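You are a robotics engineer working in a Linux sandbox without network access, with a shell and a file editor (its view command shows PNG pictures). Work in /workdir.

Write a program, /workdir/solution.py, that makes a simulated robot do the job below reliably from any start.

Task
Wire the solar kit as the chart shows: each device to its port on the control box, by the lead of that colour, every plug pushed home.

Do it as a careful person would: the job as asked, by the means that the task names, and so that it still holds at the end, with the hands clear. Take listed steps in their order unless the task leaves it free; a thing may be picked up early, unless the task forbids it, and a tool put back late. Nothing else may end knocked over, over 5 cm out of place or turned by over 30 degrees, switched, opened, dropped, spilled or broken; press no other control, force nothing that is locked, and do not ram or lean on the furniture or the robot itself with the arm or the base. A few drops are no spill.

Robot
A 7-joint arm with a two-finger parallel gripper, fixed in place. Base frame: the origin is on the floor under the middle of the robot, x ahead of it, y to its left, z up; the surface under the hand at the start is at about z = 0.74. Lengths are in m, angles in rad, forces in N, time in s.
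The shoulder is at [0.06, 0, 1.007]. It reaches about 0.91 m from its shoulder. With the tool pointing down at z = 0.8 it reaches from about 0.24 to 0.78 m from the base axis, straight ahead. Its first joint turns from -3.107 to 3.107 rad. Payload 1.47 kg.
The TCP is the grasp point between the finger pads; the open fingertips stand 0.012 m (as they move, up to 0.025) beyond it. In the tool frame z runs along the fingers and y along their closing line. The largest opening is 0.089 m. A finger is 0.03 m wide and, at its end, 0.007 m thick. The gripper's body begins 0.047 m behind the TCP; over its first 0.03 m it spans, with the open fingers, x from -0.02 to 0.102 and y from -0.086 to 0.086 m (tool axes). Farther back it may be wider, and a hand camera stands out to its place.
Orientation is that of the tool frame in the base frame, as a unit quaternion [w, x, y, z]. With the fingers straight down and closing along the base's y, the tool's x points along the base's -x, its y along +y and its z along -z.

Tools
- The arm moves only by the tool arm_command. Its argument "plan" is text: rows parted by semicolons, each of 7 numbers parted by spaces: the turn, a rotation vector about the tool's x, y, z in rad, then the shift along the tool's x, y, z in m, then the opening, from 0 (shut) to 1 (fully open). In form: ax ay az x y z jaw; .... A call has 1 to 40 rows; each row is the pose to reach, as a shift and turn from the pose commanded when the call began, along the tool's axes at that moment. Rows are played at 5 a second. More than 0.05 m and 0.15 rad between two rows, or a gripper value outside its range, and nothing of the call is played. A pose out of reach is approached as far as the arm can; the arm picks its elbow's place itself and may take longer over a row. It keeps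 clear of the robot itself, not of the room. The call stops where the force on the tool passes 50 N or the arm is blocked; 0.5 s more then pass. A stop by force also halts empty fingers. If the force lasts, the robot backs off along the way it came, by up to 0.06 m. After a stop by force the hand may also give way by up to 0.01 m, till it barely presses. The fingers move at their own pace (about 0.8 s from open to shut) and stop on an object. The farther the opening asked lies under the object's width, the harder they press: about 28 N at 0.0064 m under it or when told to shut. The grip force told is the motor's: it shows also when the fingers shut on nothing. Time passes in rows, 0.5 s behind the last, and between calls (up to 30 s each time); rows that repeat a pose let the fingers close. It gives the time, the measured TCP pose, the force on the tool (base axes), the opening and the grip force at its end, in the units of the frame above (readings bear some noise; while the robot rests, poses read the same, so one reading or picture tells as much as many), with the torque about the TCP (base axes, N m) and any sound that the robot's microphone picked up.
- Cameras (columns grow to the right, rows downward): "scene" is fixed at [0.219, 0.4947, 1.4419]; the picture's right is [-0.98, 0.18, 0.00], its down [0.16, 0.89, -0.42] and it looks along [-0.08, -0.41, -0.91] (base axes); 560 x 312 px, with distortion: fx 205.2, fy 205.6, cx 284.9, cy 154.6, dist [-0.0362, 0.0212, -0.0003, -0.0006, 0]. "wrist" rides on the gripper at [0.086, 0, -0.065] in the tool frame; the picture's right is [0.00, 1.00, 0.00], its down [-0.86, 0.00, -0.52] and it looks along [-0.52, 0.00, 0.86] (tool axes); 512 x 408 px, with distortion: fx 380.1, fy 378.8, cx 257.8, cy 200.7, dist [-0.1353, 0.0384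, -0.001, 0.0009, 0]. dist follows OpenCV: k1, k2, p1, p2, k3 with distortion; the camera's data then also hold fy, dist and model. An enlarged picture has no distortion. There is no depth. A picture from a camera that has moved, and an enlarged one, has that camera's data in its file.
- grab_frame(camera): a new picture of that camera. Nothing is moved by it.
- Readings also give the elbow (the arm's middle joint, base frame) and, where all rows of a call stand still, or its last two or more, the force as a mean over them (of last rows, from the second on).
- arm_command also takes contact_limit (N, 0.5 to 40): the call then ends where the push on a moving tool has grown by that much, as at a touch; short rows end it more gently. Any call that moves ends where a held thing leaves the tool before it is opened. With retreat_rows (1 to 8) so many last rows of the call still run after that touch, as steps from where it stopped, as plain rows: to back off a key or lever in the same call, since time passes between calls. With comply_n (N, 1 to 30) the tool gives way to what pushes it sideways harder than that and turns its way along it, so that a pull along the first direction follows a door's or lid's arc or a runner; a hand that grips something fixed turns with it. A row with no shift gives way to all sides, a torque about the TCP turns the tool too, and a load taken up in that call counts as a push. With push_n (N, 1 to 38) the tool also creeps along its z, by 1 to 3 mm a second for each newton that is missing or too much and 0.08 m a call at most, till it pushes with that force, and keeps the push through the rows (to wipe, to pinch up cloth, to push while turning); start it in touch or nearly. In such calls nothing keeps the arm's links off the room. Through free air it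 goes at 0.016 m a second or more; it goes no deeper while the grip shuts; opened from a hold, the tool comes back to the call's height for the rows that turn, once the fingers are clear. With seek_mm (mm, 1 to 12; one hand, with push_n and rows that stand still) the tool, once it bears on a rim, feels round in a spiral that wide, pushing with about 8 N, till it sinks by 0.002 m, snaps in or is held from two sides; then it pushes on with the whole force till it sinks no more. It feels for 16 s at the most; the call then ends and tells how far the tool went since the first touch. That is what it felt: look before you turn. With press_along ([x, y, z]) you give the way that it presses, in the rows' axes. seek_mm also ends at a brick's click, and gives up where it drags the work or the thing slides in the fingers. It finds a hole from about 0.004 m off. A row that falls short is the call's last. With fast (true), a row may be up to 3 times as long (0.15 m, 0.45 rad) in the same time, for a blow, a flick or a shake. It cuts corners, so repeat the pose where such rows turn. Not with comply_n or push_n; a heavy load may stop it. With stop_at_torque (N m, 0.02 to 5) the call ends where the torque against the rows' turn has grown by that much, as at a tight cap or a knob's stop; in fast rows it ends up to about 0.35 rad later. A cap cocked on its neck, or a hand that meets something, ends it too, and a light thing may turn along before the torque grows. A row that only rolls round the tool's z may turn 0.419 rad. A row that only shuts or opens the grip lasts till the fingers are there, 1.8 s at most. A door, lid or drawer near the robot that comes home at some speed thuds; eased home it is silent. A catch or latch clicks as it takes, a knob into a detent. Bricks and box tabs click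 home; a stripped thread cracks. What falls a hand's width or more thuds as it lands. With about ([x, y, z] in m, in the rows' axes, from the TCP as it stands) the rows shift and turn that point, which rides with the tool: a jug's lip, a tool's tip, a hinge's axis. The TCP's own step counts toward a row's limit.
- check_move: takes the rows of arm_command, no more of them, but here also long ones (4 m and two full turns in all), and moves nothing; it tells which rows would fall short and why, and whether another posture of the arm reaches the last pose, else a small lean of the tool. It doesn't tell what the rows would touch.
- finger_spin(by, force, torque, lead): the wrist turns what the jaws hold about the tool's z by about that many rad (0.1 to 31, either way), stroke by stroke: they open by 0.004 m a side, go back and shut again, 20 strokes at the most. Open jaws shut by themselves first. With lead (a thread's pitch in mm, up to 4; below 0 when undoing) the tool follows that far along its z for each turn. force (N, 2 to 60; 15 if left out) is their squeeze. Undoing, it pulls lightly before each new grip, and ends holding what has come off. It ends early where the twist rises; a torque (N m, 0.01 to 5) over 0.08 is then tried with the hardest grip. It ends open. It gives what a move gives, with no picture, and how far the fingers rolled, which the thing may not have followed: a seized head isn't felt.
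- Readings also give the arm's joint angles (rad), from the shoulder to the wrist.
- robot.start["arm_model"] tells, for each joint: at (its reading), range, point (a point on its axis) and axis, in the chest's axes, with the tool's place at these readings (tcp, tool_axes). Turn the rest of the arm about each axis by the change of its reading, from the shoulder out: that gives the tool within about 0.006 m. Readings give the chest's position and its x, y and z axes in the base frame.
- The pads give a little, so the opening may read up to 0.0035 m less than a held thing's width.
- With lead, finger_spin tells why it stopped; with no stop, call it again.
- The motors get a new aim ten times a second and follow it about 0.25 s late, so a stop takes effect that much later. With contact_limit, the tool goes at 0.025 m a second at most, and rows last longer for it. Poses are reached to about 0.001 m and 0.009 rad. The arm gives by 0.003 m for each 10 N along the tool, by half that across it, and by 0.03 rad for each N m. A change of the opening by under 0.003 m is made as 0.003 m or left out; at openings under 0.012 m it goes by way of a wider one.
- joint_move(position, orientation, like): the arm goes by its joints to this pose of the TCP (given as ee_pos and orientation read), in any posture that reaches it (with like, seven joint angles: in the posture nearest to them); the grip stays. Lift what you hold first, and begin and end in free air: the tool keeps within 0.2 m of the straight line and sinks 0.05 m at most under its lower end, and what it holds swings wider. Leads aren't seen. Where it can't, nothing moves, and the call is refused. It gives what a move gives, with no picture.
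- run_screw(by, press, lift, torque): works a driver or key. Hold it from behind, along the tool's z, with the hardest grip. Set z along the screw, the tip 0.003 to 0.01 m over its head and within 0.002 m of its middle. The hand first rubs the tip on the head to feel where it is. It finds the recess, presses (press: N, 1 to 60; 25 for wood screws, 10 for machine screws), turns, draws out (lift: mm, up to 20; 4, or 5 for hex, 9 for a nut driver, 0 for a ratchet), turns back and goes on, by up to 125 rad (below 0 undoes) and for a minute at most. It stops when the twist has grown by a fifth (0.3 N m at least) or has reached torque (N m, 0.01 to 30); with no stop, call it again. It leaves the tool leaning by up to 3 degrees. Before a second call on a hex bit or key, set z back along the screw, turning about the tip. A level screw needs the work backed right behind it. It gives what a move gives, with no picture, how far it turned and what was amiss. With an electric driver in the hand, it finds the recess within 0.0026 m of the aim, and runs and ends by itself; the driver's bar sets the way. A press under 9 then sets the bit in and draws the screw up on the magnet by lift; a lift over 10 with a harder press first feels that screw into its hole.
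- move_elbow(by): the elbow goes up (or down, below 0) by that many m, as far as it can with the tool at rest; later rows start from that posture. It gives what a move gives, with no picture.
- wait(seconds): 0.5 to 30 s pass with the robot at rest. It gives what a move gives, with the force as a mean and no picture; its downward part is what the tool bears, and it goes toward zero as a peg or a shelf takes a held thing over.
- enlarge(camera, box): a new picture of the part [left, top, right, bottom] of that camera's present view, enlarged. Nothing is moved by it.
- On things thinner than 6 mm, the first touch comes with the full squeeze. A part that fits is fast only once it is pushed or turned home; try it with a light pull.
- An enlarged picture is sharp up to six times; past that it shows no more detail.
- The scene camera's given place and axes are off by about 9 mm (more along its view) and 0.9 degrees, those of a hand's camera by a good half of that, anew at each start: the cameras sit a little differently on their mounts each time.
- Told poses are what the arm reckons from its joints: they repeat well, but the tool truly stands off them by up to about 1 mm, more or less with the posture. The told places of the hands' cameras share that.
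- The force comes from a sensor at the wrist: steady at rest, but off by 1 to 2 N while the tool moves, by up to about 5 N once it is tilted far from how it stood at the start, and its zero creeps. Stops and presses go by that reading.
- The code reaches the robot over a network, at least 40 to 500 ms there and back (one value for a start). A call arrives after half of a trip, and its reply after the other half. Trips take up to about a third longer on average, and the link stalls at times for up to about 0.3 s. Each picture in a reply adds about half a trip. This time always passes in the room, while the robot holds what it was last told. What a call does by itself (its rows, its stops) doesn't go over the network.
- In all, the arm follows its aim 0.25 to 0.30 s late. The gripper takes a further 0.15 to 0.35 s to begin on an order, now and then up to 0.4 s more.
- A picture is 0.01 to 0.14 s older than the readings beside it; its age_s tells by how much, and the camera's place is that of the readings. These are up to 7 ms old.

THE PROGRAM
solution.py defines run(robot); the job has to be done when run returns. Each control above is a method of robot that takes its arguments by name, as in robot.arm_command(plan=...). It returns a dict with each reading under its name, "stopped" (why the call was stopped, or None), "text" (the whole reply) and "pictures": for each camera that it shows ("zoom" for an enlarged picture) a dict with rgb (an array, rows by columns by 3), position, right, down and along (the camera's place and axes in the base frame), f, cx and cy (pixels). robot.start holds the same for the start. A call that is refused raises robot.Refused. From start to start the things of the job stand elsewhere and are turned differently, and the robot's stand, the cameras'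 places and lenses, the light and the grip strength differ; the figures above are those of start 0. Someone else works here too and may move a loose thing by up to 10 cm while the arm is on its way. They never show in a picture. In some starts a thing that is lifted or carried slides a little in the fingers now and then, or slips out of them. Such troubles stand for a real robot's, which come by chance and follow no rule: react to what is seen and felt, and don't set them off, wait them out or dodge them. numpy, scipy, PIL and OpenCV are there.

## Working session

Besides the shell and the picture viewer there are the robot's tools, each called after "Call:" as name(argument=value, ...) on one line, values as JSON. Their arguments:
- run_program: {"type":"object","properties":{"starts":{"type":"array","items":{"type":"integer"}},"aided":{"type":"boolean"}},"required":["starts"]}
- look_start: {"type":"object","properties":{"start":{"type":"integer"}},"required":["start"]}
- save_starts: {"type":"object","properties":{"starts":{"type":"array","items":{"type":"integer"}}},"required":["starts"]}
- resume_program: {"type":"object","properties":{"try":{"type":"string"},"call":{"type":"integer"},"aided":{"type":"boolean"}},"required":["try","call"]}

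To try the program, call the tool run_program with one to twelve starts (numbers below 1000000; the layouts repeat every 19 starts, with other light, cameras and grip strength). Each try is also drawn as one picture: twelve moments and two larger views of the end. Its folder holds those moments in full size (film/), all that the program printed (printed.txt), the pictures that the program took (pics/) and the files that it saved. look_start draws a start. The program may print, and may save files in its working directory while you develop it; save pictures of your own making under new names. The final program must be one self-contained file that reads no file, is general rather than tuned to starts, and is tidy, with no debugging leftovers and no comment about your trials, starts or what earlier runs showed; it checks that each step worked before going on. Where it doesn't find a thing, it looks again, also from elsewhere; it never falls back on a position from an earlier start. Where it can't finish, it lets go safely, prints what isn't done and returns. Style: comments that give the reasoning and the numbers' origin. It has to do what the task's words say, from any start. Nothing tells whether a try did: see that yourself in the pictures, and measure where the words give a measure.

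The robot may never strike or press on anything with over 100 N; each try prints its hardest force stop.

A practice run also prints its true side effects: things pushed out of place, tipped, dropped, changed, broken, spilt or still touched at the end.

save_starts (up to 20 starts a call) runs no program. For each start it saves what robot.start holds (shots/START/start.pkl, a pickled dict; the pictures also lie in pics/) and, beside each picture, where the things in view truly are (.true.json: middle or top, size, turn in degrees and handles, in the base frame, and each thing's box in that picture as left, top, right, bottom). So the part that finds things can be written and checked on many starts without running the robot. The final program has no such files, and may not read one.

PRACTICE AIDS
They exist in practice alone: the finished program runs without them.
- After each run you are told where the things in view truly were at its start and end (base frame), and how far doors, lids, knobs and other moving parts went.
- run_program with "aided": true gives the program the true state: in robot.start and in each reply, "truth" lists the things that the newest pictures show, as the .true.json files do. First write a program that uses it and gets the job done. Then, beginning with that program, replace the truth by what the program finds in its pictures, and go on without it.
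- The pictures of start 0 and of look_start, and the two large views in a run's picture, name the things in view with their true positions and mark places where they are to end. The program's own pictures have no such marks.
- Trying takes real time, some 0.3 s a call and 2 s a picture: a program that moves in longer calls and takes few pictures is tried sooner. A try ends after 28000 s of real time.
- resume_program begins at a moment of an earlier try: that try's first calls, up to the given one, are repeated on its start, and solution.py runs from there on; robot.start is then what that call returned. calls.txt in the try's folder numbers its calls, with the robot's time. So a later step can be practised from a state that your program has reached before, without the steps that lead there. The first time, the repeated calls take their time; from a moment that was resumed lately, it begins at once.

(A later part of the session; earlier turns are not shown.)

```bash
cd /workdir && wc -l src/*.py && cat src/job.py
```

```text
  231 src/arm.py
   37 src/dev.py
   60 src/head.py
  470 src/job.py
  257 src/kit.py
  281 src/plan.py
  219 src/see.py
  151 src/table.py
 1706 total


class Job:
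    """Wires one plug after another, and maps the table anew before each, since every move shifts the cords."""

    def __init__(self, robot):
        self.arm = Arm(robot)
        self.eye = Eye(self.arm)
        self.kit = Kit(self.eye)
        self.table = None
        # Where plugs went home, from where they were expected to, in socket axes. The sag is there from the outset.
        self.aims = [UP * PIN_SAG] * 2
        self.tried = []         # (what, colour, where), so that what doesn't help isn't done over and over
        self.tip_side = 1
        self.refused = []       # (colour, where it was laid) of each plug that a port did not take

    def open_sockets(self, colour):
        return [socket for socket in self.kit.sockets if socket.colour == colour and not socket.filled]

    def map_table(self):
        """Maps the table from three places. Returns whether the box still stands where it stood."""
        kit, arm, stayed = self.kit, self.arm, True
        self.table = TableMap(kit.origin, kit.yaw, kit.is_open)
        for v in sorted((0.22, -0.03, -0.28), reverse=bool(kit.uv(arm.p)[1] > 0)):
            target = kit.point(-0.18, v)
            # The last joint ends where the tool faces straight out; the hand stays on its present side of that.
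            askew = wrap(kit.yaw - bearing(target))
            yaw = bearing(target) + (min(askew, 0.2) if arm.q[6] < 0 else max(askew, -0.2))
            if self.eye.go(target, tool(yaw, -0.25), 0.44, 0.12) or self.eye.go(target, tool(yaw), 0.4, 0.3):
                arm.grip(FULL_OPENING)
                picture = self.eye.look()
                hidden = self.eye.fingers(picture)
                self.table.paste(picture, hidden)
                stayed &= kit.box_stayed(picture, hidden)
        return stayed

    def close_up(self, middle, yaw):
        return self.eye.zoom(middle + block((-0.034, 0.028), (-0.02, 0.02), (-0.012, 0.012)) @ turn(UP * yaw).T)

    def last_look(self, plug):
        """The firm hold as a close picture gives it, since the lead may have been moved meanwhile. None if it is gone."""
        colour, picture = plug.colour, self.close_up(plug.middle, plug.yaw)

        def lying(x):
            return plug.middle + (x[0], x[1], 0), plug.yaw + x[2], x[3]

        def pose(x):
            middle, tilt = tipped(lying(x)[0], *lying(x))
            return middle, tilt @ turn(UP * lying(x)[1])

        # A raised tail shortens the outline. So does the shade on a USB plug's rear, by as much as 0.35 rad would.
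        x, mismatch = fit_plug(picture, colour, self.table.wood, pose, (0, 0, 0, 0.3), (0.006, 0.006, 0.2, 0.12))
        log('    pitch %.2f' % x[3])
        if x[3] < (0.42 if colour == USB_LEAD else 0.08):
            x, mismatch = fit_plug(picture, colour, self.table.wood, lambda x: pose((*x, 0)), (0, 0, 0), (0.006, 0.006, 0.2))
            x = (*x, 0)
        log('    fit', np.array(x), 'mismatch %.2f' % mismatch, 'call', _CALLS[0])
        return firm_hold(colour, *lying(x)) if mismatch < 0.55 else None

    # Taking, carrying and laying down.

    def lower(self, hold):
        """Puts the fingertips down. Returns how far above the table they were stopped."""
        self.arm.move([hold.raised(0.03), hold.raised(hold.tips + 0.016)], jaw=hold.jaw)
        self.arm.move([hold.raised(hold.tips or -0.003)], step=0.003, contact_limit=3)
        height = self.arm.p[2] - hold.p[2]
        log('    lowered %.4f' % height, np.round(self.arm.force, 1))
        if self.arm.reply['stopped']:
            self.arm.shift(UP * 0.0004)
        return height

    def holds(self, width):
        return abs(self.arm.opening - width) < 0.0025 and self.arm.opening > 0.002

    def let_go(self, jaw):
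        self.arm.grip(jaw)
        self.arm.shift(UP * 0.07)

    def take(self, hold):
        """Shuts the fingers only if they got all the way down, and keeps only what has the right width."""
        if self.lower(hold) < hold.tips + 0.0025 + 0.002 * (hold.tips > 0):
            self.arm.grip(0)
            log('    opening %.4f' % self.arm.opening)
            if self.holds(hold.width):
                return True
            if hold.width == plug_width(USB_LEAD) and self.arm.opening > 0.009:
                self.tip_over(hold)
        self.let_go(hold.jaw)
        return False

    def tip_over(self, hold):
        """Lays a USB plug flat that stands on its narrow side: one finger pushes its upper edge over, rising with it.

        The cord's twist may put it back, so the next time it goes the other way.
        """
        arm, jaw, self.tip_side = self.arm, 0.045, -self.tip_side
        for side in (self.tip_side, -self.tip_side):
            across = hold.R[:, 1] * side
            way = [(hold.p + UP * up + across * by, hold.R) for by, up in ((0, 0.005), (0.016, 0.005), (0.036, 0.015))]
            if arm.clearance(way, jaw) > 0.002:
                log('NOTE tip')
                arm.grip(hold.jaw)
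                arm.move(way[:1], jaw=jaw)
                arm.move(way[:1] + way, step=0.005, contact_limit=5)
                return arm.shift(UP * 0.02)

    def carry(self, way):
        """Gently, so that a cord that is caught stops the hand before it pulls a plug out, which takes 5 N or more."""
        arm, rows = self.arm, between(self.arm.p, self.arm.R, way, 0.035)
        for _ in range(4):
            zero = arm.force
            if arm.play(rows, contact_limit=5):
                return True
            # A plug that only jerked past another cord leaves no force behind.
            if arm.opening < 0.002 or np.linalg.norm(arm.force - zero) > 3.5:
                break
            nearest = np.argmin([np.linalg.norm(p - arm.p) + 0.1 * np.linalg.norm(turn_of(R.T @ arm.R)) for p, R in rows])
            rows = between(arm.p, arm.R, rows[min(nearest + 1, len(rows) - 1):], 0.036, 0.135)
        return False

    def bring(self, way, rest):
        """Carries the lead along the way. After a hoist it hangs free: the rest needs no feeling, and if a joint
        runs out up there, the arm may take another posture."""
        arm = self.arm
        if not self.carry(way[1:]) and (arm.reply['stopped'] or not rest):
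            return False
        if not rest:
            return True
        if not arm.move(rest[:3]) and (arm.reply['stopped'] or not arm.reach(*rest[2], rest[3:])):
            return False
        arm.robot.wait(seconds=1.5)         # till it has stopped swinging
        return arm.move(rest[3:])

    def lay_down(self, hold, p, R):
        """Lays what the hand still holds on the table at p; if the cord holds it back, where it gets to."""
        arm, p = self.arm, at_level(p, hold.p[2] + hold.tips)
        if self.holds(hold.width):
            over, low = (at_level(p, np.clip(arm.p[2], p[2] + 0.03, TABLE + 0.3)), R), (p + UP * 0.012, R)
            if not self.carry([over, low]) and not arm.reply['stopped'] and arm.reach(*over, [low]):
                self.carry([low])
            arm.move([(at_level(arm.p, p[2] + 0.001), arm.R)], step=0.004, contact_limit=3)
        self.let_go(hold.jaw + 0.004)

    def lay_elsewhere(self, hold, way, rest=()):
        self.arm.grip(hold.jaw)
        if self.arm.reach(*hold.raised(0.08), [*way, *rest]) and self.take(hold):
            arrived = self.bring(way if rest else way[:-1], rest)
            self.lay_down(hold, *((rest or way)[-1] if arrived else way[0]))

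    def rake(self, hold, pull):
        arm = self.arm
        arm.grip(0)
        if arm.reach(hold.p + UP * 0.08 + pull / 2, hold.R, [hold.raised(0), (hold.p + pull, hold.R)]):
            if self.lower(hold) < 0.006:
                arm.shift(pull, step=0.01, contact_limit=10)
                arm.shift(UP * 0.004 - unit(pull) * 0.006)
            arm.shift(UP * 0.08 + pull / 3)

    # Plugging in.

    def plug_in(self, plug, socket, way, rest=()):
        arm, hold = self.arm, firm_hold(plug.colour, plug.middle, plug.yaw)
        arm.grip(hold.jaw)
        if not arm.reach(*hold.raised(0.08), [*way, *rest, home_pose(socket)]):
            return
        hold = self.last_look(plug)
        if not hold or self.kit.gap(hand_points(*hold.raised(hold.tips), hold.jaw)) < 0.001 or not self.take(hold):
            return
        # The plug sits that much lower in the fingers as they stood higher than they should.
        low = np.clip(arm.p[2] - hold.p[2] - hold.tips, 0, 0.002)
        if not self.bring(way, rest):
            return self.lay_down(hold, hold.p, hold.R)
        result = self.try_socket(socket, (rest[2] if rest else way[0])[0], low)
        if result == 'too stiff':
            # The devices stand firm against any push, so this plug goes there, and the other to the box.
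            self.back_off(socket)
            device = self.open_sockets(plug.colour)[-1]
            if arm.reach(*waiting_pose(device), [home_pose(device)]):
                socket, result = device, self.try_socket(device, socket.place, low)
        if result in ('home', 'half in'):
            socket.filled, socket.home = True, result == 'home'
            arm.grip(hold.jaw)
            return self.leave(socket) if socket.home else self.press_home(socket)
        self.put_aside(socket)

    def try_socket(self, socket, came_from, low):
        self.sight_socket(socket, came_from)
        probe(self, 'brought', socket.colour)
        result = 'missed'
        for step in SEARCH:
            if result == 'missed' and self.holds(plug_width(socket.colour)):
                result = self.insert(socket, np.mean(self.aims, 0) + np.r_[0, step] * SEARCH_STEP, low)
        return result

    def back_off(self, socket):
        arm, inward = self.arm, heading(socket.yaw)
        self.carry([(arm.p - inward * 0.01, arm.R), (arm.p - inward * 0.03 + UP * 0.04, arm.R)])

    def put_aside(self, socket):
        """Lays the plug in the hand down before a socket that did not take it."""
        self.back_off(socket)
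        hold = firm_hold(socket.colour, socket.place - heading(socket.yaw) * 0.1, socket.yaw)
        self.lay_down(hold, hold.p, hold.R)
        if socket in self.kit.ports:
            self.kit.find_box(bearing(self.kit.box))

    def sight_socket(self, socket, came_from):
        """Looks past the fingers at the socket, first from the side that the cord trails to.

        If cords hide it from both sides, the place found before stands, and the push will tell.
        """
        (home, R), left = home_pose(socket), left_of(socket.yaw)
        first = 1 if (came_from - home) @ left > 0 else -1
        for side in (first, -first):
            p = home - heading(socket.yaw) * 0.035 + left * side * 0.035 + UP * 0.06
            if self.arm.clearance([(self.arm.p, self.arm.R), (p, R)], self.arm.opening) > 0.002 and self.carry([(p, R)]):
                spot = self.kit.measure(socket, (0.014, 0.01), 0.6)
                if spot:
                    return self.kit.correct(socket, spot.place())
        log('DOUBT', socket.name)

    def push(self, socket, start, R, most, travel=None):
        """Pushes along a line from start, step by step: 'home' at the snap, 'missed', or 'stuck' in the hole.

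        With `travel`, the pin is known to be in the hole, and to be home within that distance.
        The arm gives by about 0.5 mm for each newton and sags by a third of that, so each step aims anew at the line.
        At first the line follows the push of the hole's chamfer; under load it is kept, or the plug would fold in
        the fingers. A pin that jams is rocked about its tip. At a port the pin also bears down: each newton of that
        lets the box stand 0.8 N more before it slides.
        """
        arm, snaps, axes, inward = self.arm, self.arm.snaps, turn(UP * socket.yaw), heading(socket.yaw)
        tip, tilts = axes @ (0.032, 0, -0.022), itertools.cycle(WIGGLES)    # the pin's tip from the TCP
        port, touch, before, tilt, stalls = socket in self.kit.ports, None, -1.0, np.eye(3), 0
        arm.play([(start, R)] * 2)
        zero = arm.force
        for _ in range(45):
            force = arm.force - zero
            push, gone = -force @ inward, (arm.p + arm.R @ R.T @ tip - tip - start) @ inward
            log('      ', np.round((arm.p + arm.R @ R.T @ tip - tip - start) @ axes * 1e3, 1), np.round(force @ axes, 1), np.round(turn_of(tilt) @ axes, 2)[1:])
            if touch is None and push > 2:
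                touch, start = gone, start + UP * 0.0004
            inside = bool(travel) or touch is not None and gone - touch > 0.0015
            limit, loaded = most if inside else PROBING, inside and push > PROBING
            across = force + push * inward - UP * np.clip(push - 10, 0, 12) * (port and inside)
            stalls = stalls + 1 if push > limit - 2.5 else 0
            # If the hand gets well past the pin's length, the box is sliding, or the plug in the fingers.
            if (arm.snaps > snaps or stalls > (6 if inside else 3) or np.linalg.norm(across) > 15
                    or gone > (travel or (PIN + 0.01 if touch is None else touch + PIN + 0.004))):
                break
            if touch is not None and (port or not loaded):
                start = start + np.clip(across * 0.00015, -0.0005, 0.0005)
            if push > 7 and gone - before < 0.0006:
                tilt = turn(axes @ next(tilts))
            before, step = gone, np.clip((limit - push) * 0.0004, -0.001, 0.0018)
            aim = start + inward * (gone + step) + UP * step / 3 * (loaded and not port)
            arm.play([(aim + tip - tilt @ tip, tilt @ R)] * 2)
        # The push is taken off, so that the hand doesn't jump when it lets go.
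        arm.shift(inward * min((arm.force - zero) @ inward, 0) * 0.0004)
        return 'home' if arm.snaps > snaps else 'stuck' if inside else 'missed'

    def draw_out(self, socket, start, R):
        """Draws the pin back to `start`. False if it doesn't come."""
        arm, inward = self.arm, heading(socket.yaw)
        zero = arm.force
        for _ in range(10):
            gone, pull = (arm.p - start) @ inward, (arm.force - zero) @ inward
            if gone < 0.002 and pull < 6:
                return True
            if pull > BOX_HOLDS:
                break
            arm.play([(start + inward * (gone - 0.003), R)] * 2)
        arm.shift(inward * (arm.force - zero) @ inward * 0.0004)
        return False

    def insert(self, socket, aim, low):
        """One try at a socket: 'home' or 'half in', or, with the pin drawn back again, 'missed' or 'too stiff'."""
        arm, (home, R), inward, axes = self.arm, home_pose(socket), heading(socket.yaw), turn(UP * socket.yaw)
        home, choice = home + UP * low, socket in self.kit.ports and len(self.open_sockets(socket.colour)) == 2
        start = home + axes @ aim - inward * (PIN + 0.006)
        if np.linalg.norm(arm.p - start) > 0.02:
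            # From above, between the plugs beside it.
            before = start - inward * 0.003
            if not arm.move([(before + UP * 0.03, R), (before, R)], contact_limit=6):
                return 'missed'
        arm.move([(start, R)])
        result = self.push(socket, start, R, BOX_HOLDS if choice else HARDEST_PUSH)
        log('    insert', result, 'end', np.round((arm.p - home) @ axes * 1e3, 1), 'aim', aim, 'call', _CALLS[0])
        probe(self, 'pushed', socket.colour)
        if result == 'home':
            self.aims.append(np.clip((arm.p - home) @ axes, -0.003, 0.003) * (0, 1, 1))
            return 'home'
        if result == 'stuck' and not choice or not self.draw_out(socket, start, R):
            return 'half in'
        return 'missed' if result == 'missed' else 'too stiff'

    def press_home(self, socket):
        """Takes the plug by its strain relief and pushes on its shoulders, where the fingers can't slip."""
        arm, (home, R), inward = self.arm, home_pose(socket), heading(socket.yaw)
        # The fingers' front corners, 24 mm ahead of the shoulders in the firm hold, get behind them. A plug that is
        # half in droops by up to 9 mm there, so they go that low, and lift it by half of it.
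        start = home + turn(UP * socket.yaw) @ np.mean(self.aims, 0) - inward * (0.022 + PIN) - UP * 0.011
        arm.grip(plug_width(socket.colour) + 0.008)
        probe(self, 'loose', socket.colour)
        if ((np.linalg.norm(arm.p - home) < 0.02 or arm.reach(start + UP * 0.07, R, [(start, R), (home, R)]))
                and arm.move([(start + UP * 0.008, R), (start, R)], step=0.006, contact_limit=8)):
            log('    at', (arm.p - start) * 1e3, arm.force)
            arm.grip(0)
            log('    at', (arm.p - start) * 1e3, arm.force)
            probe(self, 'gripped', socket.colour)
            result = self.push(socket, start + UP * 0.004, R, HARDEST_PUSH, PIN + 0.008)
            log('    insert pressed-' + result, 'opening %.4f' % arm.opening, 'call', _CALLS[0])
            socket.home = result == 'home'
            arm.grip(plug_width(socket.colour) + 0.008)
        self.leave(socket)

    def leave(self, socket):
        arm, inward = self.arm, heading(socket.yaw)
        arm.move([(arm.p + UP * 0.02 - inward * 0.006, arm.R), (arm.p + UP * 0.06 - inward * 0.025, arm.R)])

    def stands_out(self, socket):
        """How far the plug in this socket is from home, as the present view shows it; None if none shows."""
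        inward, axes = heading(socket.yaw), turn(UP * socket.yaw)
        middle = socket.place - inward * HALF_BODY
        x, mismatch = fit_plug(self.close_up(middle, socket.yaw), socket.colour, self.table.wood,
                               lambda x: (middle + axes @ (-x[0], x[1], 0), axes), (0, 0), (0.005, 0.003), rear_only=True)
        return x[0] if mismatch < 0.6 else None

    def inspect(self):
        """Looks at every plug that is in, and presses those that may not be home. True if nothing was amiss."""
        kit, outs = self.kit, {}
        self.arm.grip(0.03)
        for socket in sorted((socket for socket in kit.sockets if socket.filled), key=lambda socket: kit.uv(socket.place)[1]):
            if self.eye.go(socket.place, tool(socket.yaw, 0.2), 0.2) or self.eye.go(socket.place, tool(socket.yaw, 0.3), 0.26):
                out = self.stands_out(socket)
                log('check', socket.name, out)
                if out is not None:
                    outs[socket] = out
                elif kit.measure(socket, (0.008, 0.006), 0.7):
                    socket.filled = socket.home = False
        # The box creeps by a few millimetres as it is pushed, so its plugs are measured against each other.
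        row = np.median([out for socket, out in outs.items() if socket in kit.ports and socket.home] or [0])
        for socket, out in outs.items():
            out -= row * (socket in kit.ports)
            socket.home = out < (0.004 if socket.home else 0.0015)
        amiss = [socket for socket in kit.sockets if not socket.home]
        for socket in amiss:
            if socket.filled:
                log('NOTE press', socket.name)
                self.press_home(socket)
        return not amiss

    # Choosing what to do next.

    def options(self, plan, plug):
        """What can be done with this plug: (cost, what, how often at one place, planning, action).

        A lead's first plug goes to the box. One of the two may be stiffer than the box can stand without sliding;
        if that shows, the other is still free to take its place, and the devices stand firm against either.
        """
        sockets = self.open_sockets(plug.colour)
        near, far = range(6, min(len(plug.cord) - 4, 13), 2), range(14, len(plug.cord) - 4, 3)

        def direct():
            if len(sockets) == 1:
                way = plan.way_to(plug, sockets[0])
                return way and (plug, sockets[0], way)
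            way = plan.hoist_to(plug, *sockets)
            return way and (plug, sockets[0], *way)

        def move(holds):
            return plan.move_plug(plug, holds, sockets) if len(sockets) == 1 else plan.lay_out(plug, holds)

        def cord(points):
            return plan.cord_holds(plug.colour, plug.cord, points, plug)

        if plug.score > 0:
            if plan.lies_free(plug):
                yield 0.0, 'plug in', 2, direct, self.plug_in
            if not plan.crossed(plug):
                yield 0.14, 'move by body', 1, lambda: move(plan.body_holds(plug)), self.lay_elsewhere
            yield 0.15, 'move by cord', 1, lambda: move(cord(near)), self.lay_elsewhere
            if not plan.fits(firm_hold(plug.colour, plug.middle, plug.yaw)):
                yield 0.16, 'rake', 2, lambda: plan.rake(plug), self.rake
            yield 0.5, 'move by body', 1, lambda: move(plan.body_holds(plug)), self.lay_elsewhere
        yield 0.9, 'drag', 2, lambda: plan.drag_cord(plug.colour, plug.cord, cord(far)), self.lay_elsewhere

    def loose_plugs(self, colour):
        """The lead's free plugs. Where none shows, the ends of its cord stand for them."""
        kit, sockets = self.kit, [socket for socket in self.kit.sockets if socket.colour == colour]
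        if any(socket.place is None for socket in sockets):
            return []

        def loose(plug):
            return not any(socket.filled and np.linalg.norm(plug.middle - socket.place) < 0.07
                           and (plug.score == 0 or abs(wrap(plug.yaw - socket.yaw)) < 0.6) for socket in sockets)

        plugs = [plug for plug in self.table.plugs(colour) if loose(plug) and kit.gap(plug.middle + UP * 0.025) > 0.003]
        return plugs[:len(self.open_sockets(colour))] or list(filter(loose, self.table.cord_ends(colour)))

    def step(self):
        """Does one thing towards the job. False if there was nothing that could be done."""
        plan, options, seen = Planner(self.kit, self.table), [], []
        for colour in TINTS:
            wanted = len(self.open_sockets(colour))
            plugs = self.loose_plugs(colour) if wanted else []
            log('  ', colour, wanted, [(*np.round(self.kit.uv(p.middle), 3).tolist(), round(float(wrap(p.yaw - self.kit.yaw)), 1), round(float(p.score), 2)) for p in plugs]) if wanted else None
            seen += plugs
            distances = [-self.kit.uv(plug.middle)[0] for plug in plugs]
            refused = [place for name, place in self.refused if name == colour and wanted == 2][-1:]
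            # A loose lead that lies across this one would be hoisted with it, and one that leans on its device is in the way.
            others = {other for plug in plugs for other in self.table.covers(plug)}.union(
                *(self.table.before(socket) for socket in self.open_sockets(colour) if plugs))
            hindered = any(self.open_sockets(other) for other in others - {colour})
            log('      hindered by', others) if hindered else None
            for plug, distance in zip(plugs, distances):
                # A lead that is begun is finished. Then come those near the kit, which later loops would cover,
                # each by its outer plug, which has the more room, unless that is the one that the port did not take.
                rank = (min(distances) - 0.6 * (wanted == 1) - 0.4 * len(refused) + 0.3 * hindered
                        + 0.03 * (distance < max(distances))
                        + 0.7 * any(np.linalg.norm((plug.middle - place)[:2]) < 0.06 for place in refused))
                options += [(rank + cost, plug, *rest) for cost, *rest in self.options(plan, plug)]
        dump_map(self, seen)
        for _, plug, what, most, planning, action in sorted(options, key=lambda option: option[0]):
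            often = sum((w, c) == (what, plug.colour) and np.linalg.norm(p - plug.middle) < 0.015 for w, c, p in self.tried)
            found = often < most and planning()
            if found:
                log('>>', what, plug.colour, np.array(self.kit.uv(plug.middle)), found[1].name if what == 'plug in' else '', 't', self.arm.reply['t'], 'call', _CALLS[0], 'real %.0f' % (time.time() - _T0))
                self.tried.append((what, plug.colour, plug.middle))
                action(*found)
                return True
        return False

    def work(self):
        """Ten rounds are the least; the rest is for plugs that have to be freed first, and for mishaps."""
        kit, setbacks = self.kit, 0
        if not kit.survey():
            return
        for _ in range(36):
            if setbacks == 3:
                break
            if all(socket.filled for socket in kit.sockets):
                if self.inspect():
                    return
                setbacks += 1
            elif not self.map_table():
                log('BOX MOVED')
                kit.find_box(bearing(kit.box))
            elif not self.step():
                # Nothing could be done. New pictures may show more, and what failed once may work the next time.
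                setbacks, self.tried = setbacks + 1, []
                log('NOTE idle')
                kit.find_missing()
        self.inspect()


def run(robot):
    robot = counted(robot)
    job = Job(robot)
    arm = job.arm
    try:
        job.work()
    except robot.Refused as refusal:
        print('Stopped, since the robot refused a move:', refusal)
        arm.grip(min(arm.opening + 0.008, FULL_OPENING))
    arm.move([(arm.p + UP * 0.05, arm.R), (aloft(arm.p), arm.R)])
    for socket in job.kit.sockets:
        if not socket.home:
            print('Not done: the %s lead is not %s the %s.' % (socket.colour, 'pushed home in' if socket.filled else 'in', socket.name))
    log('END', [socket.name for socket in job.kit.sockets if not socket.home], 'real %.0f' % (time.time() - _T0))
    log('TIMES', {k: (v[0], round(v[1])) for k, v in _TIMES.items()})
```

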